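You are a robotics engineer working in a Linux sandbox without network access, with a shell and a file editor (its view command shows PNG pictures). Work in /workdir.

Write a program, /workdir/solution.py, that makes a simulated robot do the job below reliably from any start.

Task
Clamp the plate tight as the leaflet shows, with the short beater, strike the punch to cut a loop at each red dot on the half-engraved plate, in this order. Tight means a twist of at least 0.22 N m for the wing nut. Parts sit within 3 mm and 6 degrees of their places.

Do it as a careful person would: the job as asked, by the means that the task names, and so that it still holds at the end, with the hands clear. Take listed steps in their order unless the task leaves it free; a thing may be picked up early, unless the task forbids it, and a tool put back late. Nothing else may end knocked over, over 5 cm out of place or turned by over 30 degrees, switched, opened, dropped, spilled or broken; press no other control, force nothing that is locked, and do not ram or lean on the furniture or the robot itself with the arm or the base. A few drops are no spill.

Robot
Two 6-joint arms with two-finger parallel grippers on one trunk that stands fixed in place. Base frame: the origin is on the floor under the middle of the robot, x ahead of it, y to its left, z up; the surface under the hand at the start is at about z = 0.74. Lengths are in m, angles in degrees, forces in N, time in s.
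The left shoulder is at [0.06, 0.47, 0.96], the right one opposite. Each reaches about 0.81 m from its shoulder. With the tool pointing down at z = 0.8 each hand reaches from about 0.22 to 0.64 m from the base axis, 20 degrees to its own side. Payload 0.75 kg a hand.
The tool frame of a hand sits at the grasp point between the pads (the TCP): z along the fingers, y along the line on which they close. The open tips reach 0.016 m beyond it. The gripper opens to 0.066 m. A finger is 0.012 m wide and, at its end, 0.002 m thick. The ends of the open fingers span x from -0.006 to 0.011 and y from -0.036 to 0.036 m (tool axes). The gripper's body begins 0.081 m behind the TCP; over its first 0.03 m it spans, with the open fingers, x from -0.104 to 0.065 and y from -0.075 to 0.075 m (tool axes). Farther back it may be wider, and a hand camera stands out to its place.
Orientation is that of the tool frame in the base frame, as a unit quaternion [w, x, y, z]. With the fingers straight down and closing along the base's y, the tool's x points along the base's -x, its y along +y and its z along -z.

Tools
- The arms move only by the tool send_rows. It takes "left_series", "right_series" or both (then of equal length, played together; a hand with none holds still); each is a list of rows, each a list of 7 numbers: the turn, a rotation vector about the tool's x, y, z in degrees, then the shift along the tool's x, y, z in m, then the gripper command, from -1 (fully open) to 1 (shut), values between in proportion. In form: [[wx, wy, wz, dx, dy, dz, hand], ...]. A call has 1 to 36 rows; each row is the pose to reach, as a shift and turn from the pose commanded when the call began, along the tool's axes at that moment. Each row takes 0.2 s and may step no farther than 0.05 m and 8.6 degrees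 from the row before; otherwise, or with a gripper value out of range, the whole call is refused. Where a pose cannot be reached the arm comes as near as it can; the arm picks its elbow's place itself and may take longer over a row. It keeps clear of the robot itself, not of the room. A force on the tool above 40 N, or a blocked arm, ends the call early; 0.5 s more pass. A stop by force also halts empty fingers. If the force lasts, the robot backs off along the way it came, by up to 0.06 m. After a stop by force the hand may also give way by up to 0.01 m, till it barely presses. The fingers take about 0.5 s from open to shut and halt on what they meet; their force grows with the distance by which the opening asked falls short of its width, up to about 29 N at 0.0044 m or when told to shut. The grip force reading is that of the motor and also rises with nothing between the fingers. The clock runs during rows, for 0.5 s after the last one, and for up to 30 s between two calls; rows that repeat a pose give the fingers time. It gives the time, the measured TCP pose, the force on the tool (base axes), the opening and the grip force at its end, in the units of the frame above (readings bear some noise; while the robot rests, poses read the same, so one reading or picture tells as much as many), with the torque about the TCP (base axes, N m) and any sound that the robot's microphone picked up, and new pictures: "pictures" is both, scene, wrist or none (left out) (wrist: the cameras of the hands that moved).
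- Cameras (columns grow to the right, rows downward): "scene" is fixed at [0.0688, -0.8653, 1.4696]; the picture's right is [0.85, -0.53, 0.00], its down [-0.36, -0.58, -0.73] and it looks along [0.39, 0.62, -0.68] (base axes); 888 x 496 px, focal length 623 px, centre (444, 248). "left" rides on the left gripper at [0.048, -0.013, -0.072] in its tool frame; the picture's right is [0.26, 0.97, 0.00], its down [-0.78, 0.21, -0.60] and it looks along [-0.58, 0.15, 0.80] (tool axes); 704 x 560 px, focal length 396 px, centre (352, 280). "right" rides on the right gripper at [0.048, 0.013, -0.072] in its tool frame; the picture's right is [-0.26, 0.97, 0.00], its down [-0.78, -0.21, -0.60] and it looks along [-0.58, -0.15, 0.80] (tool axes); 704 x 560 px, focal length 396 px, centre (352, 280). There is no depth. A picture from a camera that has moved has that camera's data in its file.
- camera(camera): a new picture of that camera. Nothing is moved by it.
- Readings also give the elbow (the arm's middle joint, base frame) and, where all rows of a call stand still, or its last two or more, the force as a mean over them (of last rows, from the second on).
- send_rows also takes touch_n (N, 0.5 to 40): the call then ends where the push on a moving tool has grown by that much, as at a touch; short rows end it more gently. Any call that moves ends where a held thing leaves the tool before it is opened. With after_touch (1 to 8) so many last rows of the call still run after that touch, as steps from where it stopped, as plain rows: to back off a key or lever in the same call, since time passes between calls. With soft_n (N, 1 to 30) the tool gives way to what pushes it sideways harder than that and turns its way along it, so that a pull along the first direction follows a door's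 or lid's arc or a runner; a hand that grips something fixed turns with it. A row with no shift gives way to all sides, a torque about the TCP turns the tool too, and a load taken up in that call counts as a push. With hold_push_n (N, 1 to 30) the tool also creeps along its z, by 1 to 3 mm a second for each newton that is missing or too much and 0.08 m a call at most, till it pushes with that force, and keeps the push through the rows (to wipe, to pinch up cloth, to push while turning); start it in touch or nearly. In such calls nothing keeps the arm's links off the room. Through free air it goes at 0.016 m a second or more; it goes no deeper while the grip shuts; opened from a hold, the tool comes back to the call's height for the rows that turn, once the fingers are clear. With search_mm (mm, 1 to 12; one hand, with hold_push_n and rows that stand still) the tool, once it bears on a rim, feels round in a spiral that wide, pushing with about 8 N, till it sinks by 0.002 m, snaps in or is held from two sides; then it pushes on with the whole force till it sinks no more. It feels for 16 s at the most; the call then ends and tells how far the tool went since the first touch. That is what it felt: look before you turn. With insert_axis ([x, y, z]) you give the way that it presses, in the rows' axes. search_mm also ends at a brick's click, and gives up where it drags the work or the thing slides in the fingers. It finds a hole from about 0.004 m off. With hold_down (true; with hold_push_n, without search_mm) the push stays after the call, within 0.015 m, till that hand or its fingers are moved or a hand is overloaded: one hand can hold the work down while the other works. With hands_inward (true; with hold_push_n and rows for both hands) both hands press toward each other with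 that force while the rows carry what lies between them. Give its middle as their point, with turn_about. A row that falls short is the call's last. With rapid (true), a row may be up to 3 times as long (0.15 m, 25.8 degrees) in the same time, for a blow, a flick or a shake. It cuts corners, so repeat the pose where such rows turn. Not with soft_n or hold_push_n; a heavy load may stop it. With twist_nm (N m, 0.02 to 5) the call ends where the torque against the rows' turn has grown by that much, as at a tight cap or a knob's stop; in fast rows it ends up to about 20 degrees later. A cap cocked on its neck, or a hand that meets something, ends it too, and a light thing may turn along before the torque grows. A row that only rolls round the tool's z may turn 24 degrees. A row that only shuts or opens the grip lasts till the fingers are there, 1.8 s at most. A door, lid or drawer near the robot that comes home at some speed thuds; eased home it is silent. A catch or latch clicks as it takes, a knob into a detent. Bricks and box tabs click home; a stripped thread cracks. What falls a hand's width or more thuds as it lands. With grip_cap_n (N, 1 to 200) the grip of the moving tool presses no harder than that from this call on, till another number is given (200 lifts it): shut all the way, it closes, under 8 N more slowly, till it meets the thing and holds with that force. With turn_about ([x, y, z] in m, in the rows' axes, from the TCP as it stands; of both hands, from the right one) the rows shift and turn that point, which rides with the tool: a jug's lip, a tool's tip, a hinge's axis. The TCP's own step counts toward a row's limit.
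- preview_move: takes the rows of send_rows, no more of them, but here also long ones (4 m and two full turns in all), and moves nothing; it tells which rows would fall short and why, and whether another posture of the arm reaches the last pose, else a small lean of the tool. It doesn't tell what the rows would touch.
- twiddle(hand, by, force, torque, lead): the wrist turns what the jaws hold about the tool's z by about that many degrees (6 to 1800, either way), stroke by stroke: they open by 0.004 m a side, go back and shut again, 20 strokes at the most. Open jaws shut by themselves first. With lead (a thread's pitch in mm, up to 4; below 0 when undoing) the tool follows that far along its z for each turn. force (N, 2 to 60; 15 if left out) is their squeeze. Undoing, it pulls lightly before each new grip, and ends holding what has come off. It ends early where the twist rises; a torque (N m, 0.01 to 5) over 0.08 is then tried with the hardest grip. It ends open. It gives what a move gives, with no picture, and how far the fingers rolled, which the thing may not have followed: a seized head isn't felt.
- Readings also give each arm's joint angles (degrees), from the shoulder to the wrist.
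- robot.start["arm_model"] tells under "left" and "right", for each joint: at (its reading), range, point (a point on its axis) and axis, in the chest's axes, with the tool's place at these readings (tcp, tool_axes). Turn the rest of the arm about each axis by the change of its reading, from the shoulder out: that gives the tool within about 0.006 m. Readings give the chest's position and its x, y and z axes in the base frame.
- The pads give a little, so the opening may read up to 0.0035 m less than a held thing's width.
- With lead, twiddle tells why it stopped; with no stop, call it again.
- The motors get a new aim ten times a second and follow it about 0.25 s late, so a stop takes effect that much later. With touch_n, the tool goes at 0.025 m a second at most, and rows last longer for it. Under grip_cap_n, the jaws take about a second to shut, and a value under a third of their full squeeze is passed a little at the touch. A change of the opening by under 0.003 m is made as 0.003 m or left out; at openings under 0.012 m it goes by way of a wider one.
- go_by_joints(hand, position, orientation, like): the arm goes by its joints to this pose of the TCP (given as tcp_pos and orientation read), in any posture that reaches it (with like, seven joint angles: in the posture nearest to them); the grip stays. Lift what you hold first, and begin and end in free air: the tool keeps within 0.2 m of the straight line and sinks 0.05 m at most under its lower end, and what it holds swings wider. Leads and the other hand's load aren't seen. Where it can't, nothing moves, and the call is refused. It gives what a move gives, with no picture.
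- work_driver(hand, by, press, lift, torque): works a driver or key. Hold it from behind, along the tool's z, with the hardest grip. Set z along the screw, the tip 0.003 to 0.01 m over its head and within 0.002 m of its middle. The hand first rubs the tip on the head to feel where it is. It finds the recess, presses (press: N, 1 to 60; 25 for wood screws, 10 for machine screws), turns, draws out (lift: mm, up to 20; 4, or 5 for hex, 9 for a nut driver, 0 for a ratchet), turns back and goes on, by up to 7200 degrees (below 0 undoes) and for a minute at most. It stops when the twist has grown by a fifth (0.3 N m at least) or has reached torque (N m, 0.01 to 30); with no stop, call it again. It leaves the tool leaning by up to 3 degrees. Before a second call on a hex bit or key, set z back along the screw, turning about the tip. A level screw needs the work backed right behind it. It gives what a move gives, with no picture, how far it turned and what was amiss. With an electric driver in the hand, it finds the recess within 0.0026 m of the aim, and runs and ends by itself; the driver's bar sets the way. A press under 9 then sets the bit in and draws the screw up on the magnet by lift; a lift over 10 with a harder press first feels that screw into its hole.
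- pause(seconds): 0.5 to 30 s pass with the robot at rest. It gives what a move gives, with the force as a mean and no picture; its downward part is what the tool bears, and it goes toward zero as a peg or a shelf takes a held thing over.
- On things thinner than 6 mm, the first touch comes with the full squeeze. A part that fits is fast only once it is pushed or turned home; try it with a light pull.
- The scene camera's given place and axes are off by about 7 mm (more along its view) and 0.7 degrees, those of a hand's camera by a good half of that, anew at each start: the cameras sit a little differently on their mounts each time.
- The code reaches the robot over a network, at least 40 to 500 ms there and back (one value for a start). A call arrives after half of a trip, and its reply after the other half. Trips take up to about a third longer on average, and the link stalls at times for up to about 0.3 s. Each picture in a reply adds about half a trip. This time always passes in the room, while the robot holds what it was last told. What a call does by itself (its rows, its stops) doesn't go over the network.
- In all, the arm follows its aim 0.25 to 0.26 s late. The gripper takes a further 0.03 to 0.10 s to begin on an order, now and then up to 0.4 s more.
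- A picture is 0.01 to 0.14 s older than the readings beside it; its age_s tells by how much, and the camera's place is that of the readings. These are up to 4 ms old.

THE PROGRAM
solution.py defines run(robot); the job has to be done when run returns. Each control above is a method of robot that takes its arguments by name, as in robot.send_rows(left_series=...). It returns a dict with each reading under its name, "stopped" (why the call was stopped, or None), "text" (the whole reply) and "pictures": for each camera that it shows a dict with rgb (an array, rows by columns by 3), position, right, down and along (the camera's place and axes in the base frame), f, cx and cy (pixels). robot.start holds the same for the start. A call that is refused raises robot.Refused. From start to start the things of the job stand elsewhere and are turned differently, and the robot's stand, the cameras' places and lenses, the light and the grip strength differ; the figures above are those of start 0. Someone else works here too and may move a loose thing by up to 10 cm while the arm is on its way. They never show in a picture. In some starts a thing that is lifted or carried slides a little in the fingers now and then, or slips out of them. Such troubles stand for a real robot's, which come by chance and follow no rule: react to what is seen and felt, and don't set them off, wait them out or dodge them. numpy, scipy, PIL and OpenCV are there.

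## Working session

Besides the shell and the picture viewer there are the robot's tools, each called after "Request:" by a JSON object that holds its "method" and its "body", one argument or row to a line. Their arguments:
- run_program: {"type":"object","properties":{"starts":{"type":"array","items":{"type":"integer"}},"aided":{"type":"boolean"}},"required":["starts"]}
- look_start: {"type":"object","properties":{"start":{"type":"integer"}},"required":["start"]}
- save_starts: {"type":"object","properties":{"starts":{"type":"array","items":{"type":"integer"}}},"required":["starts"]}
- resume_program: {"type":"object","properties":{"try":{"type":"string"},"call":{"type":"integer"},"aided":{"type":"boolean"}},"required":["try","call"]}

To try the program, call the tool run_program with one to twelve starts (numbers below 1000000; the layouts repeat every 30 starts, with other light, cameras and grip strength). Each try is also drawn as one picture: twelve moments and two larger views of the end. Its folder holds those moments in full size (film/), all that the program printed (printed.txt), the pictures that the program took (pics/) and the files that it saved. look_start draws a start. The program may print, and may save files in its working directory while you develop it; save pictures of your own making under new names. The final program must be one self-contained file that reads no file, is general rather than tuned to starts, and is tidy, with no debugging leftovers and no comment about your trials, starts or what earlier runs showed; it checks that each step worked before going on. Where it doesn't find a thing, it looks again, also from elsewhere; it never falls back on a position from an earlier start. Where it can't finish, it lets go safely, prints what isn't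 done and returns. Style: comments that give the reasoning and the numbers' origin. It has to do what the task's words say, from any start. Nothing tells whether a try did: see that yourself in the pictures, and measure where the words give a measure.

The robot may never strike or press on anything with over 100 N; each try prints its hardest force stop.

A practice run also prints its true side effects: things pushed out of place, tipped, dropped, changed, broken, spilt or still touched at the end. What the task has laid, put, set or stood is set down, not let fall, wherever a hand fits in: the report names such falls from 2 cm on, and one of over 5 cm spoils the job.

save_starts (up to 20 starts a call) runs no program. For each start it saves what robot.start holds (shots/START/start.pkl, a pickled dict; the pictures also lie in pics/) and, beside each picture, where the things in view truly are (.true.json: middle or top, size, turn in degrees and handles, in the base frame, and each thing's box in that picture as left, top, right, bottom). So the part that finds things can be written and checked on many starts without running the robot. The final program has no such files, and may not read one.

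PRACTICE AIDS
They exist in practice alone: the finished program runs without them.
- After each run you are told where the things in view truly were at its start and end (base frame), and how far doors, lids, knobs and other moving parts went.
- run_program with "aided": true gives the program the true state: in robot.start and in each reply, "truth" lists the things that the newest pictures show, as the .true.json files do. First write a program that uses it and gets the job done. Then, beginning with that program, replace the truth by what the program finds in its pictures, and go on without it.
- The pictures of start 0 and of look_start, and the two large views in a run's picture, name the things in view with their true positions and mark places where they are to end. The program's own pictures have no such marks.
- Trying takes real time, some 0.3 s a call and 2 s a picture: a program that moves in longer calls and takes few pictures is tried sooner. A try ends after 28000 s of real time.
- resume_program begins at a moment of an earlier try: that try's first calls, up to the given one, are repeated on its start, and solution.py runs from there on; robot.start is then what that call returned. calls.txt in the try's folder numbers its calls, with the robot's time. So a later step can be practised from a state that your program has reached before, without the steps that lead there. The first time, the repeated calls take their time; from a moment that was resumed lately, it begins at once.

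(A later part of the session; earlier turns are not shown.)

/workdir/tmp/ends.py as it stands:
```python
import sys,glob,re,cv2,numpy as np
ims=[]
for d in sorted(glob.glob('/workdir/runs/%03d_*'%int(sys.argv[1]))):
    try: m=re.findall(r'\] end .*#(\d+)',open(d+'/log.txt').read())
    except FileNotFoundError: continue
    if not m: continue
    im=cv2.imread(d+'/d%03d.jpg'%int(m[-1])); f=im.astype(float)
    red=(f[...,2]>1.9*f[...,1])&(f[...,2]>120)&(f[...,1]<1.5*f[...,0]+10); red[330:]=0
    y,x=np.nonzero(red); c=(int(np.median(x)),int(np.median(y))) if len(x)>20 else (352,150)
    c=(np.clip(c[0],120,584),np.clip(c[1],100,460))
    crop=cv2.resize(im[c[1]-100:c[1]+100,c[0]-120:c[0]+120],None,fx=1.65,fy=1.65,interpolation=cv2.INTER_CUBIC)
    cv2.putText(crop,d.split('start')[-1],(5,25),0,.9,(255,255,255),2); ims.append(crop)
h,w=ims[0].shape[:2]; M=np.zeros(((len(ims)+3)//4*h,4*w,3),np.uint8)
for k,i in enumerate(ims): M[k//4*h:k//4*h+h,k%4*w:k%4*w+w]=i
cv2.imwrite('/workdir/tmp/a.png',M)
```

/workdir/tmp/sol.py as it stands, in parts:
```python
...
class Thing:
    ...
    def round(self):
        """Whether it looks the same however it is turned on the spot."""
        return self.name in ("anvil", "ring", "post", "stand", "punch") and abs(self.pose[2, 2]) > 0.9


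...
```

View /workdir/tmp/a.png

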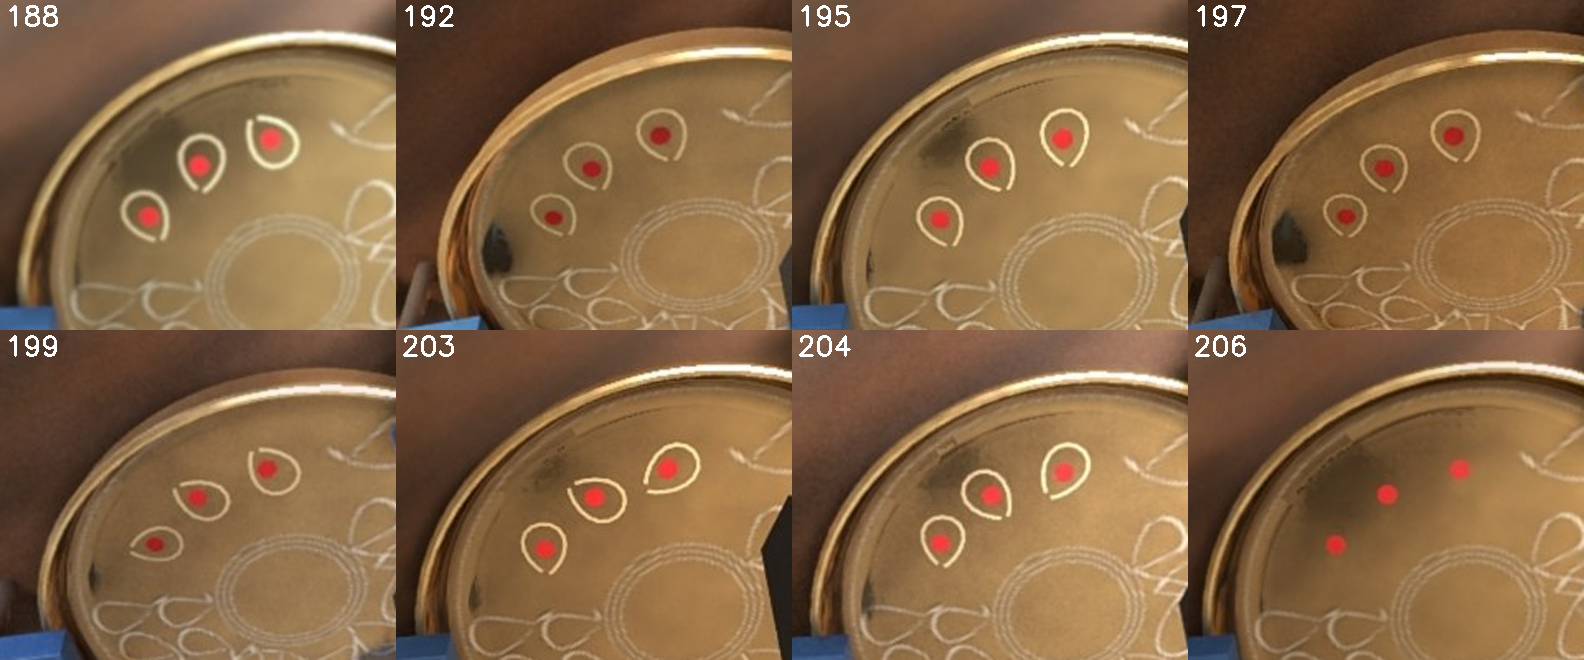

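Request:
{"method": "run_program", "body": {
  "starts": [213,218,220,221,223,224,226,230,233,234,236,237],
  "aided": true
}}

```text
start 213: the program ran to its end; ended at 3224 s after 1594 calls; force stops 0; side effects: none; picture: runs/087_start213/film.png
truly, at the start (base frame, m): round anvil middle [0.435, 0.3, 0.749], turned -37.0 degrees; leather ring middle [0.567, 0.141, 0.749], turned 84.0 degrees; half-engraved plate middle [0.373, 0.155, 0.754], turned -179.0 degrees; heel post middle [0.495, -0.354, 0.76], turned 177.0 degrees; clamp strap middle [0.621, -0.314, 0.746], turned -20.0 degrees; heel post middle [0.454, -0.556, 0.76], turned -47.0 degrees; clamp strap middle [0.345, -0.325, 0.746], turned -19.0 degrees; heel post middle [0.556, -0.345, 0.76], turned 172.0 degrees; clamp strap middle [0.332, -0.219, 0.746], turned 50.0 degrees; wing nut middle [0.723, -0.477, 0.747], turned 119.0 degrees; wing nut middle [0.569, -0.605, 0.747], turned 134.0 degrees; wing nut middle [0.684, -0.164, 0.747], turned -104.0 degrees; short beater middle [0.496, -0.446, 0.762], turned 3.0 degrees; teal punch middle [0.552, 0.286, 0.806], turned -107.0 degrees
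truly, at the end (base frame, m): leather ring middle [0.506, -0.11, 0.779], turned 110.0 degrees; half-engraved plate middle [0.507, -0.11, 0.796], turned -90.0 degrees; clamp strap middle [0.613, -0.111, 0.816], turned -2.0 degrees; heel post middle [0.64, -0.11, 0.79], turned -94.0 degrees; heel post middle [0.437, -0.226, 0.79], turned -9.0 degrees; clamp strap middle [0.452, -0.204, 0.816], turned 59.0 degrees; wing nut middle [0.451, -0.204, 0.835], turned -30.0 degrees; wing nut middle [0.613, -0.11, 0.835], turned -30.0 degrees; short beater middle [0.496, -0.447, 0.762], turned 3.0 degrees; teal punch middle [0.558, 0.293, 0.805], turned -104.0 degrees; punch stand middle [0.553, 0.288, 0.761], turned -107.0 degrees
done

start 218: the program ran to its end; ended at 2955 s after 1492 calls; force stops 0; side effects: none; picture: runs/087_start218/film.png
truly, at the start (base frame, m): round anvil middle [0.535, 0.466, 0.749], turned 71.0 degrees; leather ring middle [0.573, 0.285, 0.749], turned -89.0 degrees; half-engraved plate middle [0.365, 0.32, 0.754], turned 20.0 degrees; heel post middle [0.439, -0.238, 0.76], turned -141.0 degrees; clamp strap middle [0.512, -0.205, 0.746], turned 96.0 degrees; heel post middle [0.556, -0.138, 0.76], turned 20.0 degrees; clamp strap middle [0.651, -0.105, 0.746], turned 11.0 degrees; heel post middle [0.404, -0.302, 0.76], turned -26.0 degrees; clamp strap middle [0.596, -0.268, 0.746], turned -91.0 degrees; wing nut middle [0.334, -0.197, 0.747], turned 66.0 degrees; wing nut middle [0.343, -0.086, 0.747], turned -81.0 degrees; wing nut middle [0.659, -0.258, 0.747], turned -88.0 degrees; short beater middle [0.533, -0.459, 0.762], turned -138.0 degrees
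truly, at the end (base frame, m): half-engraved plate middle [0.504, 0.041, 0.796], turned -89.0 degrees; heel post middle [0.64, 0.04, 0.79], turned 130.0 degrees; clamp strap middle [0.452, 0.133, 0.816], turned -59.0 degrees; heel post middle [0.437, -0.076, 0.79], turned 30.0 degrees; clamp strap middle [0.613, 0.04, 0.816], turned -177.0 degrees; heel post middle [0.438, 0.157, 0.79], turned -66.0 degrees; clamp strap middle [0.45, -0.054, 0.816], turned -119.0 degrees; wing nut middle [0.613, 0.04, 0.835], turned 64.0 degrees; wing nut middle [0.451, 0.134, 0.835], turned 13.0 degrees; wing nut middle [0.451, -0.053, 0.835], turned 128.0 degrees; short beater middle [0.545, -0.452, 0.762], turned -138.0 degrees
trouble: stopped in row 6 (right hand): the held thing left the tool; the commanded pose is now the measured one
done

start 220: the program ran to its end; ended at 2713 s after 1426 calls; force stops 0; side effects: none; picture: runs/087_start220/film.png
truly, at the start (base frame, m): round anvil middle [0.371, 0.462, 0.749], turned -168.0 degrees; leather ring middle [0.596, 0.206, 0.749], turned 87.0 degrees; half-engraved plate middle [0.347, 0.27, 0.754], turned -88.0 degrees; heel post middle [0.328, -0.184, 0.76], turned -39.0 degrees; clamp strap middle [0.35, -0.403, 0.746], turned -140.0 degrees; heel post middle [0.394, -0.22, 0.76], turned 40.0 degrees; clamp strap middle [0.619, -0.188, 0.746], turned 7.0 degrees; heel post middle [0.632, -0.07, 0.76], turned 101.0 degrees; clamp strap middle [0.456, -0.317, 0.746], turned 13.0 degrees; wing nut middle [0.461, -0.22, 0.747], turned 2.0 degrees; wing nut middle [0.61, -0.311, 0.747], turned -36.0 degrees; wing nut middle [0.317, -0.134, 0.747], turned 3.0 degrees; short beater middle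 [0.551, -0.426, 0.762], turned 160.0 degrees
truly, at the end (base frame, m): leather ring middle [0.455, -0.011, 0.779], turned 71.0 degrees; half-engraved plate middle [0.455, -0.01, 0.796], turned -93.0 degrees; heel post middle [0.388, 0.107, 0.79], turned -80.0 degrees; clamp strap middle [0.401, 0.083, 0.816], turned 120.0 degrees; heel post middle [0.59, -0.01, 0.79], turned -65.0 degrees; clamp strap middle [0.563, -0.01, 0.816], turned 3.0 degrees; heel post middle [0.387, -0.127, 0.79], turned 174.0 degrees; clamp strap middle [0.4, -0.104, 0.816], turned 62.0 degrees; wing nut middle [0.563, -0.01, 0.835], turned 109.0 degrees; wing nut middle [0.401, -0.103, 0.835], turned 136.0 degrees; wing nut middle [0.401, 0.084, 0.835], turned 3.0 degrees; short beater middle [0.553, -0.426, 0.762], turned 161.0 degrees; teal punch middle [0.613, 0.412, 0.805], turned -97.0 degrees; punch stand middle [0.607, 0.409, 0.761], turned -111.0 degrees
trouble: stopped in row 5 (left hand): the held thing left the tool; the commanded pose is now the measured one
trouble: stopped in row 5 (left hand): the held thing left the tool; the commanded pose is now the measured one
done

start 221: the program ran to its end; ended at 2977 s after 1509 calls; force stops 0; side effects: none; picture: runs/087_start221/film.png
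truly, at the start (base frame, m): round anvil middle [0.522, 0.371, 0.749], turned -162.0 degrees; leather ring middle [0.566, 0.201, 0.749], turned -88.0 degrees; half-engraved plate middle [0.376, 0.269, 0.754], turned 89.0 degrees; heel post middle [0.501, -0.404, 0.76], turned -74.0 degrees; clamp strap middle [0.515, -0.294, 0.746], turned 52.0 degrees; heel post middle [0.659, -0.277, 0.76], turned 15.0 degrees; clamp strap middle [0.337, -0.241, 0.746], turned -117.0 degrees; clamp strap middle [0.638, -0.407, 0.746], turned 51.0 degrees; wing nut middle [0.404, -0.278, 0.747], turned -65.0 degrees; wing nut middle [0.314, -0.115, 0.747], turned -84.0 degrees; wing nut middle [0.358, -0.368, 0.747], turned -7.0 degrees; short beater middle [0.504, -0.548, 0.762], turned -17.0 degrees; teal punch middle [0.609, 0.328, 0.806], turned -98.0 degrees
truly, at the end (base frame, m): leather ring middle [0.507, -0.06, 0.779], turned -68.0 degrees; half-engraved plate middle [0.508, -0.06, 0.796], turned -92.0 degrees; heel post middle [0.64, -0.06, 0.79], turned -6.0 degrees; clamp strap middle [0.612, -0.061, 0.816], turned -1.0 degrees; heel post middle [0.438, 0.057, 0.79], turned 24.0 degrees; clamp strap middle [0.451, 0.033, 0.816], turned 120.0 degrees; heel post middle [0.437, -0.176, 0.79], turned -64.0 degrees; clamp strap middle [0.45, -0.153, 0.816], turned 60.0 degrees; wing nut middle [0.451, -0.154, 0.835], turned 65.0 degrees; wing nut middle [0.451, 0.034, 0.835], turned 23.0 degrees; wing nut middle [0.613, -0.06, 0.835], turned -7.0 degrees; short beater middle [0.503, -0.545, 0.762], turned -17.0 degrees; teal punch middle [0.611, 0.335, 0.805], turned -100.0 degrees; punch stand middle [0.607, 0.339, 0.761], turned -98.0 degrees
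trouble: the strap is not where it was
done

start 223: the program ran to its end; ended at 3243 s after 1739 calls; force stops 0; side effects: none; picture: runs/087_start223/film.png
truly, at the start (base frame, m): round anvil middle [0.313, 0.175, 0.749], turned -50.0 degrees; leather ring middle [0.566, 0.311, 0.749], turned -117.0 degrees; half-engraved plate middle [0.351, 0.322, 0.754], turned -91.0 degrees; heel post middle [0.555, -0.118, 0.76], turned 40.0 degrees; clamp strap middle [0.412, -0.156, 0.746], turned 111.0 degrees; heel post middle [0.317, -0.271, 0.76], turned -46.0 degrees; clamp strap middle [0.49, -0.245, 0.746], turned -152.0 degrees; heel post middle [0.288, -0.151, 0.76], turned -42.0 degrees; clamp strap middle [0.579, -0.2, 0.746], turned -166.0 degrees; wing nut middle [0.318, -0.095, 0.747], turned -37.0 degrees; wing nut middle [0.631, -0.044, 0.747], turned 136.0 degrees; wing nut middle [0.416, -0.281, 0.747], turned -3.0 degrees; short beater middle [0.652, -0.424, 0.762], turned 50.0 degrees
truly, at the end (base frame, m): leather ring middle [0.457, 0.04, 0.779], turned -133.0 degrees; half-engraved plate middle [0.457, 0.041, 0.796], turned -88.0 degrees; heel post middle [0.388, 0.157, 0.79], turned 97.0 degrees; clamp strap middle [0.562, 0.04, 0.816], turned 3.0 degrees; heel post middle [0.387, -0.077, 0.79], turned 86.0 degrees; clamp strap middle [0.401, 0.133, 0.816], turned 120.0 degrees; heel post middle [0.59, 0.04, 0.79], turned 37.0 degrees; clamp strap middle [0.402, -0.054, 0.816], turned -121.0 degrees; wing nut middle [0.401, 0.134, 0.835], turned 6.0 degrees; wing nut middle [0.401, -0.054, 0.835], turned -7.0 degrees; wing nut middle [0.563, 0.04, 0.835], turned 99.0 degrees; short beater middle [0.652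, -0.424, 0.762], turned 50.0 degrees; teal punch middle [0.558, 0.479, 0.805], turned -61.0 degrees; punch stand middle [0.555, 0.474, 0.761], turned -52.0 degrees
trouble: the anvil does not go into its place
trouble: the punch is not where it was
giving up: a punch was not found
not done: cut the loops and put the tools back

start 224: the program ran to its end; ended at 3059 s after 1636 calls; force stops 0; side effects: none; picture: runs/087_start224/film.png
truly, at the start (base frame, m): round anvil middle [0.419, 0.518, 0.749], turned -77.0 degrees; leather ring middle [0.632, 0.228, 0.749], turned 171.0 degrees; half-engraved plate middle [0.417, 0.319, 0.754], turned 80.0 degrees; heel post middle [0.341, -0.02, 0.76], turned 130.0 degrees; clamp strap middle [0.471, -0.215, 0.746], turned -2.0 degrees; heel post middle [0.467, -0.487, 0.76], turned -66.0 degrees; clamp strap middle [0.431, -0.294, 0.746], turned 88.0 degrees; heel post middle [0.633, -0.235, 0.76], turned -89.0 degrees; clamp strap middle [0.749, -0.333, 0.746], turned 124.0 degrees; wing nut middle [0.359, -0.273, 0.747], turned -90.0 degrees; wing nut middle [0.543, -0.276, 0.747], turned -61.0 degrees; wing nut middle [0.565, -0.345, 0.747], turned -157.0 degrees; short beater middle [0.5, -0.425, 0.762], turned 0.0 degrees
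truly, at the end (base frame, m): half-engraved plate middle [0.505, -0.01, 0.796], turned -90.0 degrees; heel post middle [0.438, 0.106, 0.79], turned 87.0 degrees; clamp strap middle [0.451, -0.103, 0.816], turned -119.0 degrees; heel post middle [0.64, -0.01, 0.79], turned -126.0 degrees; clamp strap middle [0.451, 0.083, 0.816], turned 123.0 degrees; heel post middle [0.437, -0.127, 0.79], turned -14.0 degrees; clamp strap middle [0.612, -0.011, 0.816], turned -180.0 degrees; wing nut middle [0.451, 0.083, 0.835], turned 51.0 degrees; wing nut middle [0.451, -0.104, 0.835], turned 93.0 degrees; wing nut middle [0.613, -0.01, 0.835], turned -1.0 degrees; short beater middle [0.495, -0.424, 0.762], turned 0.0 degrees
trouble: the nut is not seen in its place
done

start 226: the program ran to its end; ended at 2866 s after 1471 calls; force stops 0; side effects: none; picture: runs/087_start226/film.png
truly, at the start (base frame, m): round anvil middle [0.371, 0.39, 0.749], turned 174.0 degrees; leather ring middle [0.623, 0.205, 0.749], turned -98.0 degrees; half-engraved plate middle [0.411, 0.251, 0.754], turned -94.0 degrees; heel post middle [0.403, -0.368, 0.76], turned -153.0 degrees; clamp strap middle [0.328, -0.202, 0.746], turned 63.0 degrees; heel post middle [0.544, -0.303, 0.76], turned -145.0 degrees; clamp strap middle [0.68, -0.453, 0.746], turned 30.0 degrees; heel post middle [0.491, -0.259, 0.76], turned 122.0 degrees; clamp strap middle [0.558, -0.244, 0.746], turned 16.0 degrees; wing nut middle [0.409, -0.273, 0.747], turned -95.0 degrees; wing nut middle [0.345, -0.314, 0.747], turned 66.0 degrees; wing nut middle [0.649, -0.228, 0.747], turned -144.0 degrees; short beater middle [0.456, -0.495, 0.762], turned -38.0 degrees
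truly, at the end (base frame, m): leather ring middle [0.505, -0.061, 0.779], turned -92.0 degrees; half-engraved plate middle [0.505, -0.063, 0.796], turned -91.0 degrees; heel post middle [0.437, -0.177, 0.79], turned -107.0 degrees; clamp strap middle [0.612, -0.061, 0.816], turned -1.0 degrees; heel post middle [0.64, -0.06, 0.79], turned 147.0 degrees; clamp strap middle [0.451, -0.152, 0.816], turned 61.0 degrees; heel post middle [0.438, 0.057, 0.79], turned 41.0 degrees; clamp strap middle [0.45, 0.033, 0.816], turned 120.0 degrees; wing nut middle [0.451, -0.153, 0.835], turned 92.0 degrees; wing nut middle [0.613, -0.06, 0.835], turned -22.0 degrees; wing nut middle [0.451, 0.034, 0.835], turned 25.0 degrees; short beater middle [0.451, -0.491, 0.762], turned -37.0 degrees; punch stand middle [0.614, 0.35, 0.761], turned -114.0 degrees
done

start 230: the program ran to its end; ended at 1899 s after 1126 calls; force stops 0; side effects: none; picture: runs/087_start230/film.png
truly, at the start (base frame, m): round anvil middle [0.495, 0.36, 0.749], turned 94.0 degrees; leather ring middle [0.622, 0.108, 0.749], turned -6.0 degrees; half-engraved plate middle [0.362, 0.151, 0.754], turned -165.0 degrees; heel post middle [0.636, -0.189, 0.76], turned 47.0 degrees; clamp strap middle [0.377, -0.626, 0.746], turned -49.0 degrees; heel post middle [0.625, -0.382, 0.76], turned -15.0 degrees; clamp strap middle [0.521, -0.402, 0.746], turned -119.0 degrees; heel post middle [0.361, -0.333, 0.76], turned -31.0 degrees; clamp strap middle [0.29, -0.402, 0.746], turned 75.0 degrees; wing nut middle [0.714, -0.429, 0.747], turned -72.0 degrees; wing nut middle [0.605, -0.252, 0.747], turned -38.0 degrees; wing nut middle [0.304, -0.298, 0.747], turned -149.0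 degrees; short beater middle [0.415, -0.537, 0.762], turned 3.0 degrees
truly, at the end (base frame, m): leather ring middle [0.456, -0.11, 0.779], turned -12.0 degrees; half-engraved plate middle [0.456, -0.109, 0.796], turned -91.0 degrees; heel post middle [0.388, -0.227, 0.79], turned 121.0 degrees; clamp strap middle [0.401, -0.204, 0.816], turned 61.0 degrees; heel post middle [0.388, 0.007, 0.79], turned 98.0 degrees; clamp strap middle [0.563, -0.11, 0.816], turned -177.0 degrees; heel post middle [0.59, -0.11, 0.79], turned 30.0 degrees; clamp strap middle [0.402, -0.017, 0.816], turned -58.0 degrees; wing nut middle [0.401, -0.203, 0.835], turned 134.0 degrees; wing nut middle [0.563, -0.11, 0.835], turned 104.0 degrees; wing nut middle [0.401, -0.016, 0.835], turned 1.0 degrees; short beater middle [0.411, -0.54, 0.762], turned 4.0 degrees
trouble: the anvil is not where it was
done

start 233: the program ran to its end; ended at 2990 s after 1563 calls; force stops 0; side effects: none; picture: runs/087_start233/film.png
truly, at the start (base frame, m): round anvil middle [0.383, 0.42, 0.749], turned -1.0 degrees; leather ring middle [0.576, 0.287, 0.749], turned -87.0 degrees; half-engraved plate middle [0.378, 0.272, 0.754], turned -172.0 degrees; heel post middle [0.472, -0.21, 0.76], turned 13.0 degrees; clamp strap middle [0.544, -0.166, 0.746], turned -90.0 degrees; heel post middle [0.621, -0.263, 0.76], turned 17.0 degrees; clamp strap middle [0.625, -0.17, 0.746], turned 83.0 degrees; heel post middle [0.336, -0.132, 0.76], turned 79.0 degrees; clamp strap middle [0.412, -0.257, 0.746], turned -40.0 degrees; wing nut middle [0.41, -0.152, 0.747], turned -86.0 degrees; wing nut middle [0.683, -0.151, 0.747], turned 76.0 degrees; wing nut middle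 [0.52, -0.307, 0.747], turned -133.0 degrees; short beater middle [0.65, -0.437, 0.762], turned 175.0 degrees; teal punch middle [0.529, 0.442, 0.806], turned -118.0 degrees
truly, at the end (base frame, m): leather ring middle [0.506, 0.04, 0.779], turned -116.0 degrees; half-engraved plate middle [0.507, 0.04, 0.796], turned -89.0 degrees; heel post middle [0.437, 0.157, 0.79], turned 7.0 degrees; clamp strap middle [0.451, 0.133, 0.816], turned -57.0 degrees; heel post middle [0.438, -0.076, 0.79], turned 30.0 degrees; clamp strap middle [0.451, -0.053, 0.816], turned 63.0 degrees; heel post middle [0.64, 0.04, 0.79], turned 97.0 degrees; clamp strap middle [0.612, 0.041, 0.816], turned 1.0 degrees; wing nut middle [0.613, 0.04, 0.835], turned 94.0 degrees; wing nut middle [0.451, -0.053, 0.835], turned 57.0 degrees; wing nut middle [0.451, 0.133, 0.835], turned 82.0 degrees; short beater middle [0.661, -0.435, 0.762], turned 175.0 degrees; teal punch middle [0.527, 0.441, 0.805], turned -118.0 degrees; punch stand middle [0.526, 0.446, 0.761], turned -118.0 degrees
done

start 234: the program ran to its end; ended at 3297 s after 1680 calls; force stops 0; side effects: none; picture: runs/087_start234/film.png
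truly, at the start (base frame, m): round anvil middle [0.444, 0.498, 0.749], turned 166.0 degrees; leather ring middle [0.608, 0.298, 0.749], turned 88.0 degrees; half-engraved plate middle [0.401, 0.306, 0.754], turned -86.0 degrees; heel post middle [0.63, -0.24, 0.76], turned 43.0 degrees; clamp strap middle [0.525, -0.321, 0.746], turned -131.0 degrees; heel post middle [0.616, -0.181, 0.76], turned -90.0 degrees; clamp strap middle [0.375, -0.129, 0.746], turned 111.0 degrees; heel post middle [0.492, -0.12, 0.76], turned -177.0 degrees; clamp strap middle [0.54, -0.217, 0.746], turned -175.0 degrees; wing nut middle [0.688, -0.365, 0.747], turned 100.0 degrees; wing nut middle [0.372, -0.195, 0.747], turned 180.0 degrees; wing nut middle [0.649, -0.116, 0.747], turned 126.0 degrees; short beater middle [0.525, -0.476, 0.762], turned 150.0 degrees
truly, at the end (base frame, m): half-engraved plate middle [0.507, 0.039, 0.796], turned -89.0 degrees; heel post middle [0.64, 0.04, 0.79], turned -179.0 degrees; clamp strap middle [0.612, 0.04, 0.816], turned 1.0 degrees; clamp strap middle [0.45, 0.133, 0.816], turned 123.0 degrees; heel post middle [0.438, 0.157, 0.79], turned 77.0 degrees; wing nut middle [0.451, 0.133, 0.835], turned -122.0 degrees; short beater middle [0.528, -0.477, 0.762], turned 150.0 degrees; teal punch middle [0.568, 0.46, 0.805], turned -44.0 degrees; punch stand middle [0.565, 0.455, 0.761], turned -52.0 degrees
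trouble: stopped in row 3 (right hand): the held thing left the tool; the commanded pose is now the measured one
trouble: the post is not where it was
trouble: stopped in row 5 (right hand): the held thing left the tool; the commanded pose is now the measured one
trouble: stopped in row 5 (right hand): the held thing left the tool; the commanded pose is now the measured one
trouble: the nut is not where it was
trouble: stopped in row 4 (right hand): the held thing left the tool; the commanded pose is now the measured one
giving up: a dot on the plate is not seen clearly
not done: cut the loops and put the tools back

start 236: the program ran to its end; ended at 3335 s after 1565 calls; force stops 0; side effects: none; picture: runs/087_start236/film.png
truly, at the start (base frame, m): round anvil middle [0.422, 0.453, 0.749], turned 86.0 degrees; leather ring middle [0.606, 0.258, 0.749], turned -86.0 degrees; half-engraved plate middle [0.402, 0.26, 0.754], turned 11.0 degrees; heel post middle [0.419, -0.132, 0.76], turned 154.0 degrees; clamp strap middle [0.498, -0.184, 0.746], turned -134.0 degrees; heel post middle [0.651, -0.228, 0.76], turned 49.0 degrees; clamp strap middle [0.508, -0.342, 0.746], turned 137.0 degrees; heel post middle [0.644, -0.085, 0.76], turned -64.0 degrees; clamp strap middle [0.68, -0.286, 0.746], turned -172.0 degrees; wing nut middle [0.365, -0.139, 0.747], turned 74.0 degrees; wing nut middle [0.755, -0.262, 0.747], turned 65.0 degrees; wing nut middle [0.32, -0.03, 0.747], turned -70.0 degrees; short beater middle [0.563, -0.441, 0.762], turned 12.0 degrees
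truly, at the end (base frame, m): half-engraved plate middle [0.506, 0.038, 0.796], turned -91.0 degrees; heel post middle [0.64, 0.039, 0.79], turned -180.0 degrees; clamp strap middle [0.451, 0.134, 0.816], turned -60.0 degrees; heel post middle [0.438, 0.157, 0.79], turned 105.0 degrees; clamp strap middle [0.612, 0.04, 0.816], turned 179.0 degrees; heel post middle [0.437, -0.077, 0.79], turned -11.0 degrees; clamp strap middle [0.452, -0.054, 0.816], turned -120.0 degrees; wing nut middle [0.451, -0.054, 0.835], turned 85.0 degrees; wing nut middle [0.451, 0.134, 0.835], turned 33.0 degrees; wing nut middle [0.613, 0.04, 0.835], turned -76.0 degrees; short beater middle [0.556, -0.442, 0.762], turned 11.0 degrees; teal punch middle [0.69, 0.406, 0.806], turned -123.0 degrees
trouble: the fingers do not get round the nut
trouble: stopped in row 9 (right hand): the held thing left the tool; the commanded pose is now the measured one
done

start 237: the program ran to its end; ended at 2637 s after 1549 calls; force stops 0; side effects: none; picture: runs/087_start237/film.png
truly, at the start (base frame, m): round anvil middle [0.486, 0.472, 0.749], turned -54.0 degrees; leather ring middle [0.56, 0.295, 0.749], turned -112.0 degrees; half-engraved plate middle [0.344, 0.333, 0.754], turned -86.0 degrees; heel post middle [0.328, -0.194, 0.76], turned 73.0 degrees; clamp strap middle [0.514, -0.322, 0.746], turned 23.0 degrees; heel post middle [0.645, -0.014, 0.76], turned -7.0 degrees; clamp strap middle [0.434, -0.213, 0.746], turned 35.0 degrees; heel post middle [0.383, -0.141, 0.76], turned 109.0 degrees; clamp strap middle [0.581, -0.254, 0.746], turned -83.0 degrees; wing nut middle [0.51, -0.243, 0.747], turned 1.0 degrees; wing nut middle [0.335, -0.383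, 0.747], turned -42.0 degrees; short beater middle [0.526, -0.426, 0.762], turned 3.0 degrees
truly, at the end (base frame, m): leather ring middle [0.456, 0.039, 0.779], turned -133.0 degrees; half-engraved plate middle [0.458, 0.039, 0.796], turned -89.0 degrees; heel post middle [0.387, -0.076, 0.79], turned 89.0 degrees; clamp strap middle [0.402, -0.054, 0.816], turned 59.0 degrees; heel post middle [0.59, 0.04, 0.79], turned -12.0 degrees; clamp strap middle [0.401, 0.133, 0.816], turned 120.0 degrees; heel post middle [0.388, 0.157, 0.79], turned 69.0 degrees; clamp strap middle [0.563, 0.041, 0.816], turned 179.0 degrees; wing nut middle [0.563, 0.04, 0.835], turned 107.0 degrees; wing nut middle [0.401, -0.054, 0.835], turned 8.0 degrees; wing nut middle [0.401, 0.134, 0.835], turned 37.0 degrees; short beater middle [0.523, -0.426, 0.762], turned 3.0 degrees; teal punch middle [0.599, 0.455, 0.805], turned -51.0 degrees; punch stand middle [0.595, 0.45, 0.761], turned -57.0 degrees
done
```

```bash
cd /workdir; grep -v "line_up\|descend\|lower\|ridge\|anchor" runs/087_start223/log.txt | grep -A22 "punch over stand" | cut -c1-200 | tail -30; echo; grep -v "line_up\|descend\|lower\|anchor" runs/087_start234/log.txt | sed -n '/STATE tight/,$p' | cut -c1-210 | tail -62; python3 tmp/ends.py 87
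```

```text
[1596 3072s] STATE tight at call 1596
[1599 3082s] stand stand m1.00/113 [-0.55  0.41  1.72] #174
[1601 3108s] take punch m0.82/211 [-0.4  0.4 -0.5] #175
[1605 3116s] at [ 0.   -0.51  0.26] [ 0.95  0.27 -0.25] 10.979176
[1606 3118s] width 0.0101
[1607 3120s] lifted punch 8.17 7.711 [ 2.63 -0.09] [ 7.1 -4.5 -6.6]
[1610 3139s] take beater m0.96/140 [-0.4 -0.2  1. ] #176
[1615 3147s] at [ 0.11 -0.36 -0.56] [ 0.56 -0.29 -0.89] 7.798195
[1616 3149s] width 0.0468
[1617 3150s] lifted beater 9.289 7.975 [3.66 0.77] [  1.2   0.5 -10.2]
[1617 3150s] aside -3.945 [ 37.24  28.92 112.62  96.72  47.75  39.31] 3.322
[1620 3166s] punch m0.89/134 [ 0.9  -1.29  0.02 -1.43 -1.17 -0.37] #177
[1627 3174s] ridge 1 1.01265
[1627 3174s] watch m0.93/80 m0.38/65 0.7221 False [-1. -4.  0.] [-1.99 -0.04  1.69  0.21  0.17  1.04] #178
[1627 3174s] tip m0.93/28 0 [ 0.11 -0.25 -0.  ] 1.19 #179
[1627 3174s] miss True [ 0.08 -0.48 -0.  ] [ 1.9   0.09 -0.77] [-3.   4.6  4.4] [ 1.82  0.57 -0.77] [-46.6  22.5  80.5] y-115.0 t1
[1632 3188s] ridge 1 1.6165955
[1632 3188s] watch m0.83/77 m0.39/62 0.7226 True [-0.8 -3.8  0. ] [-3.51 -0.32  1.57  0.02 -0.87  1.61] #180
[1632 3188s] blow 0 [0.07] True [-45.6  22.5  80.5] y-114.0 t1 [ 0.5  1.8 25.5] y-89.0 t0
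[1633 3190s] aside -3.851 [24.24 37.72 99.   78.13 72.45 51.69] 2.752
[1635 3196s] punch m0.86/142 [ 0.54 -1.57  0.14 -1.68 -0.72 -0.38] #181
[1642 3205s] ridge 0.3333 0.9879588
[1642 3205s] watch m0.78/74 m0.39/69 0.6249 None [-0. -2.  0.] [-3.89 -0.34  1.54  0.05 -0.85  1.77] #182
[1642 3205s] aside -4.126 [ 32.02  33.27  87.22  47.81  25.77 115.7 ] 1.59
[1644 3213s] ridge 0.125 1.0122837
[1644 3213s] watch m0.91/75 m0.49/53 0.5586 None [ 0.18 -0.33 -0.08] [-4.8  -0.43  1.13 -0.02 -1.04  1.45] #183
[1644 3213s] aside -4.67 [ 34.07  20.23 115.11  82.56  51.69  58.67] 4.017
[1646 3219s] ridge 0 0
[1646 3219s] watch m0.82/73 m0.56/68 0.715 None [-0.43 -2.47 -0.65] [-5.17 -0.45  1.1  -0.   -1.18  1.66] #184
[1646 3219s] aside -5.855 [ 49.6   16.33 124.88 125.11  25.67  31.41] 4.308
[1648 3225s] ridge 0 0
[1648 3225s] watch m0.92/71 m0.59/34 0.5774 None [-1.33 -4.01 -0.59] [-6.24 -0.52  0.67 -0.01 -1.44  1.75] #185
[1648 3225s] aside -5.946 [28.24 44.12 58.04 47.53 87.41 76.46] 1.074
[1650 3234s] ridge 0.3125 1.0647007
[1650 3234s] watch m0.83/71 m0.69/16 0.6174 None [ 0.87  0.52 -0.02] [-5.16 -0.3   1.2  -0.03 -0.63  1.68] #186
[1650 3234s] aside -6.913 [21.95 47.56 76.02 58.92 87.5  48.62] 1.706
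[1652 3239s] ridge 0.4583 1.0191634
[1652 3239s] watch m0.81/73 m0.50/54 0.6334 None [0.96 0.04 0.02] [-4.52 -0.4   1.23 -0.08 -0.86  1.94] #187
[1652 3239s] GIVE UP a dot on the plate is not seen clearly
[1652 3239s] STATE last at call 1652
[1655 3250s] held beater m0.88/73 #188
[1659 3255s] down 0.29
[1665 3272s] stand stand m0.61/107 [ 0.28  0.67 -0.34] #189
[1667 3276s] punch over stand punch m0.84/124 #190
[1673 3285s] in stand [ 0.26 -1.46 -0.24] [-6.5  3.   3.4]
[1679 3292s] punch back punch m0.97/130 #191
```

View /workdir/tmp/a.png

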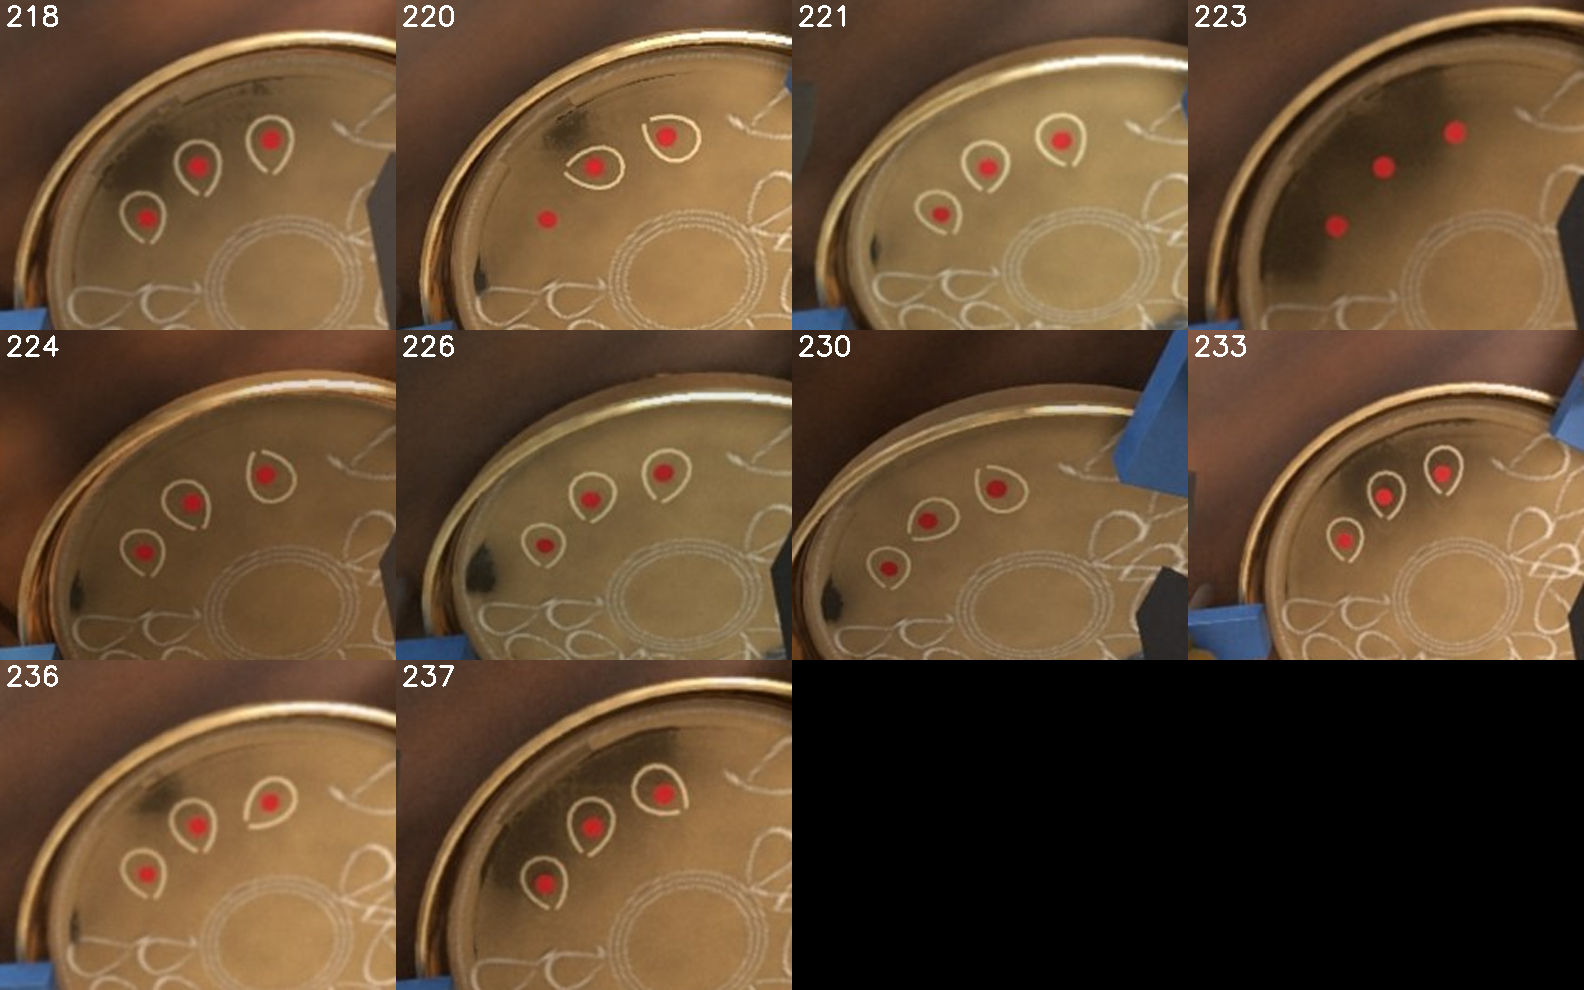

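```bash
cd /workdir; F='line_up\|descend\|lower\|anchor'; grep -v "$F" runs/087_start223/log.txt | sed -n '/STATE tight/,$p' | cut -c1-200 | head -22; echo; grep -v "$F" runs/087_start220/log.txt | sed -n '/STATE tight/,$p' | cut -c1-190 | tail -42; echo;  grep -v "$F" runs/087_start213/log.txt | tail -22 | cut -c1-150
```

```text
[1637 2914s] STATE tight at call 1637
[1640 2924s] stand stand m0.95/115 [0.11 0.34 0.36] #175
[1642 2960s] take punch m0.44/213 [2.  4.5 2.3] #176
[1642 2960s] TROUBLE the punch is not where it was
[1647 2971s] stand stand m0.95/115 [-0.1   0.08  0.02] #177
[1647 2971s] punch in stand? punch m0.20/104 #178
[1651 2980s] find punch 0 []
[1653 2991s] find punch 1 []
[1655 3002s] find punch 2 []
[1657 3011s] find punch 3 []
[1682 3073s] find punch 4 []
[1699 3135s] ADRIFT right 0.044 [ 0.19 -0.05 -2.72 -0.23  1.38  0.4 ] [ 6. 47. 27. 15. 96. 64.]
[1709 3151s] find punch 5 []
[1735 3228s] GIVE UP a punch was not found
[1735 3228s] STATE last at call 1735
[1738 3238s] end #179

[1326 2532s] tip m0.80/44 0 [ 1.32 -0.11 -0.  ] 1.373 #147
[1326 2532s] miss True [ 1.58  0.48 -0.  ] [ 1.4   0.3  -0.07] [-2.6  4.7  5.6] [ 0.36  1.21 -2.28] [-48.6  24.8  80.8] y-151.0 t2
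[1336 2546s] ridge 1 1.0302994
[1336 2546s] watch m0.94/70 m0.67/123 0.5574 False [ 0.52 -2.34 -0.32] [ 8.57 -0.43  2.73 -0.17  0.15 -0.73] #148
[1336 2546s] tip m0.74/47 0 [ 0.23  0.48 -0.  ] 1.461 #149
[1336 2546s] miss True [ 0.33  0.88 -0.  ] [0.55 0.91 0.04] [-2.6  3.8  7.3] [ 0.57  1.24 -2.24] [-49.6  25.8  80.8] y-151.0 t2
[1341 2561s] ridge 1 2.4407682
[1341 2561s] watch m0.96/68 m0.61/102 0.5675 True [ 0.45 -2.71 -0.34] [ 6.55 -0.48  2.5  -0.18 -0.72 -0.56] #150
[1341 2561s] blow 0 [0.07] True [-49.6  24.8  80.8] y-151.0 t2 [-2.6 -0.3 25.8] y-93.0 t0
[1342 2564s] aside 0.7262 [ 30.39  34.12  84.53  47.49  43.48 -81.19] 1.713
[1344 2569s] punch m0.98/57 [-0.28 -0.51 -0.94 -0.61  0.39 -0.54] #151
[1350 2577s] ridge 1 1.030045
[1350 2577s] watch m0.90/86 m0.63/105 0.5277 False [ 0.17  0.81 -1.48] [-5.63  1.09 -2.29 -0.51 -0.68 -0.74] #152
[1350 2577s] tip m0.86/51 0 [0.11 0.26 0.01] 0.9589 #153
[1350 2577s] miss True [ 0.27 -0.31  0.  ] [ 0.45 -0.29 -0.83] [-1.6  4.1  3.9] [ 0.76  1.26 -3.07] [-54.6   1.8  80.8] y-151.0 t1
[1355 2590s] ridge 1 3.17799
[1355 2590s] watch m0.80/92 m0.62/115 0.5112 True [ 0.36  0.62 -1.29] [-10.2   -0.62  -1.43  -0.52  -2.09   0.41] #154
[1355 2590s] blow 1 [0.07] True [-54.6   0.8  80.8] y-151.0 t1 [-2.6 -0.3 25.8] y-93.0 t0
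[1356 2592s] aside -0.1544 [ 39.01  37.62  68.13   8.58  60.53 -31.77] 1.228
[1358 2597s] punch m0.98/56 [-0.28 -0.41 -1.24 -0.55  0.34 -0.5 ] #155
[1368 2610s] ridge 0.8333 1.0515031
[1368 2610s] watch m0.93/74 m0.63/76 0.3923 False [ 0.58 -0.49 -0.06] [ 2.56 -1.43  1.47 -0.3  -1.18  0.95] #156
[1368 2610s] tip m0.72/39 0 [0.06 0.65 0.  ] 1.555 #157
[1368 2610s] miss True [-0.14  1.22  0.  ] [ 1.23  0.15 -0.11] [-2.7  6.8  5.8] [ 2.13  0.18 -3.19] [-48.7 -21.2  80.8] y-151.0 t2
[1376 2621s] ridge 0.7708 1.0593144
[1376 2621s] watch m0.92/75 m0.58/77 0.3606 False [ 0.58 -0.57  0.04] [ 2.41 -1.45  1.47 -0.29 -1.29  0.92] #158
[1376 2621s] tip m0.90/40 0 [ 1.18 -1.3  -0.  ] 0.9104 #159
[1376 2621s] miss True [ 0.77  1.12 -0.  ] [ 1.13 -0.72 -0.05] [-2.2  4.7  4. ] [ 2.5  -1.66 -3.24] [-48.7 -22.2  80.8] y-151.0 t1
[1386 2635s] ridge 0.7917 1.1109734
[1386 2635s] watch m0.93/75 m0.57/77 0.3764 False [ 0.64 -0.28 -0.14] [ 2.47 -1.45  1.46 -0.29 -1.34  0.92] #160
[1386 2635s] tip m0.78/40 0 [ 0.76 -1.79 -0.01] 0.5536 #161
[1386 2635s] miss True [ 0.75 -1.37 -0.  ] [ 0.96  0.41 -0.15] [-0.4  3.2  6.3] [ 2.71  0.12 -3.39] [-48.7 -22.2  80.8] y-152.0 t1
[1396 2648s] ridge 0.7708 1.1546377
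[1396 2648s] watch m0.95/74 m0.62/78 0.4368 True [ 0.85 -0.26 -0.01] [ 2.14 -1.47  1.44 -0.28 -1.47  0.88] #162
[1400 2657s] held beater m0.88/80 #163
[1403 2661s] down 0.6953
[1409 2676s] stand stand m0.65/97 [ 0.23 -0.57 -0.6 ] #164
[1411 2681s] punch over stand punch m1.00/58 #165
[1417 2691s] in stand [ 1.12 -0.37  4.01] [-5.   2.5  3.6]
[1423 2699s] punch back punch m0.70/139 #166
[1423 2699s] STATE last at call 1423
[1425 2708s] end #167

[1546 3114s] tip m0.94/32 0 [-0.49 -0.52  0.  ] 1.271 #183
[1546 3114s] miss True [-0.67 -0.43  0.  ] [ 0.51 -0.75  0.44] [-4.4 10.5  6.6] [ 1.66 -0.63  0.34] [-53.2   1.8  80.5] y-157.0 t1
[1551 3127s] ridge 1 1.5511721
[1551 3127s] watch m0.85/94 m0.71/95 0.7039 True [0.87 0.09 0.06] [ 3.36 -0.51  0.07 -0.71  0.71  1.54] #184
[1551 3127s] blow 1 [0.07] True [-53.2   0.8  80.5] y-157.0 t1 [-0.2  2.2 25.5] y-90.0 t0
[1552 3130s] aside 1.027 [11.72 35.25 90.74 57.33 47.65 78.37] 2.067
[1554 3137s] punch m0.88/78 [-2.1  -0.19  2.35  0.03  1.26  0.43] #185
[1560 3147s] ridge 1 1.0288441
[1560 3147s] watch m0.80/95 m0.80/74 0.6369 False [ 0.08 -0.46 -0.87] [ 4.51 -0.4   0.5  -0.66  1.29  1.57] #186
[1560 3147s] tip m0.71/34 0 [-0.42  0.11  0.  ] 0.7723 #187
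[1560 3147s] miss True [-0.01 -1.07  0.  ] [ 0.62 -0.81 -0.42] [-2.6  5.4  3.1] [ 2.3  -0.36 -0.07] [-46.  -22.2  80.5] y-158.0 t1
[1565 3161s] ridge 1 4.053096
[1565 3161s] watch m0.82/92 m0.81/72 0.6512 True [ 0.23 -0.33 -0.75] [ 2.28 -0.15  2.08 -0.59  1.69  1.91] #188
[1565 3161s] blow 2 [0.07] True [-45.  -22.2  80.5] y-158.0 t2 [-0.2  2.2 25.5] y-90.0 t0
[1569 3172s] held beater m0.78/91 #189
[1572 3177s] down 2.829
[1578 3192s] stand stand m0.67/119 [-1.03 -0.39  0.52] #190
[1580 3197s] punch over stand punch m0.89/80 #191
[1587 3209s] in stand [ 1.05 -0.25  2.03] [-4.3  4.7  4.2]
[1593 3217s] punch back punch m0.72/135 #192
[1593 3217s] STATE last at call 1593
[1593 3217s] end
```

```bash
cd /workdir; python3 - <<'E'
import cv2,numpy as np
L=[('220',156),('220',162),('223',176),('223',178),('223',177),('213',188),('234',182),('234',183),('234',184),('234',185),('234',186),('234',187)]
ims=[cv2.resize(cv2.imread('runs/087_start%s/d%03d.jpg'%l),None,fx=.68,fy=.68,interpolation=cv2.INTER_AREA) for l in L]
cv2.imwrite('tmp/a.png',np.vstack([np.hstack(ims[k:k+4]) for k in (0,4,8)]))
E
grep -h "\] ridge" -A1 runs/08[357]_*/log.txt runs/071_*/log.txt | python3 -c "
import sys,re
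v=[l.split()[3:5] for l in sys.stdin if '] ridge' in l]
import numpy as np
v=np.array(v,float); ok=v[v[:,0]>.55]
print(len(v),len(ok)); print(np.sort(ok[(ok[:,1]>1.05)&(ok[:,1]<1.45),1]).round(2)); print((v[:,0]<=.55).sum())"
```

```text
245 222
[1.05 1.05 1.05 1.05 1.05 1.05 1.05 1.05 1.05 1.05 1.05 1.05 1.06 1.06
 1.06 1.06 1.06 1.06 1.06 1.06 1.11 1.15 1.41 1.41 1.44]
23
```

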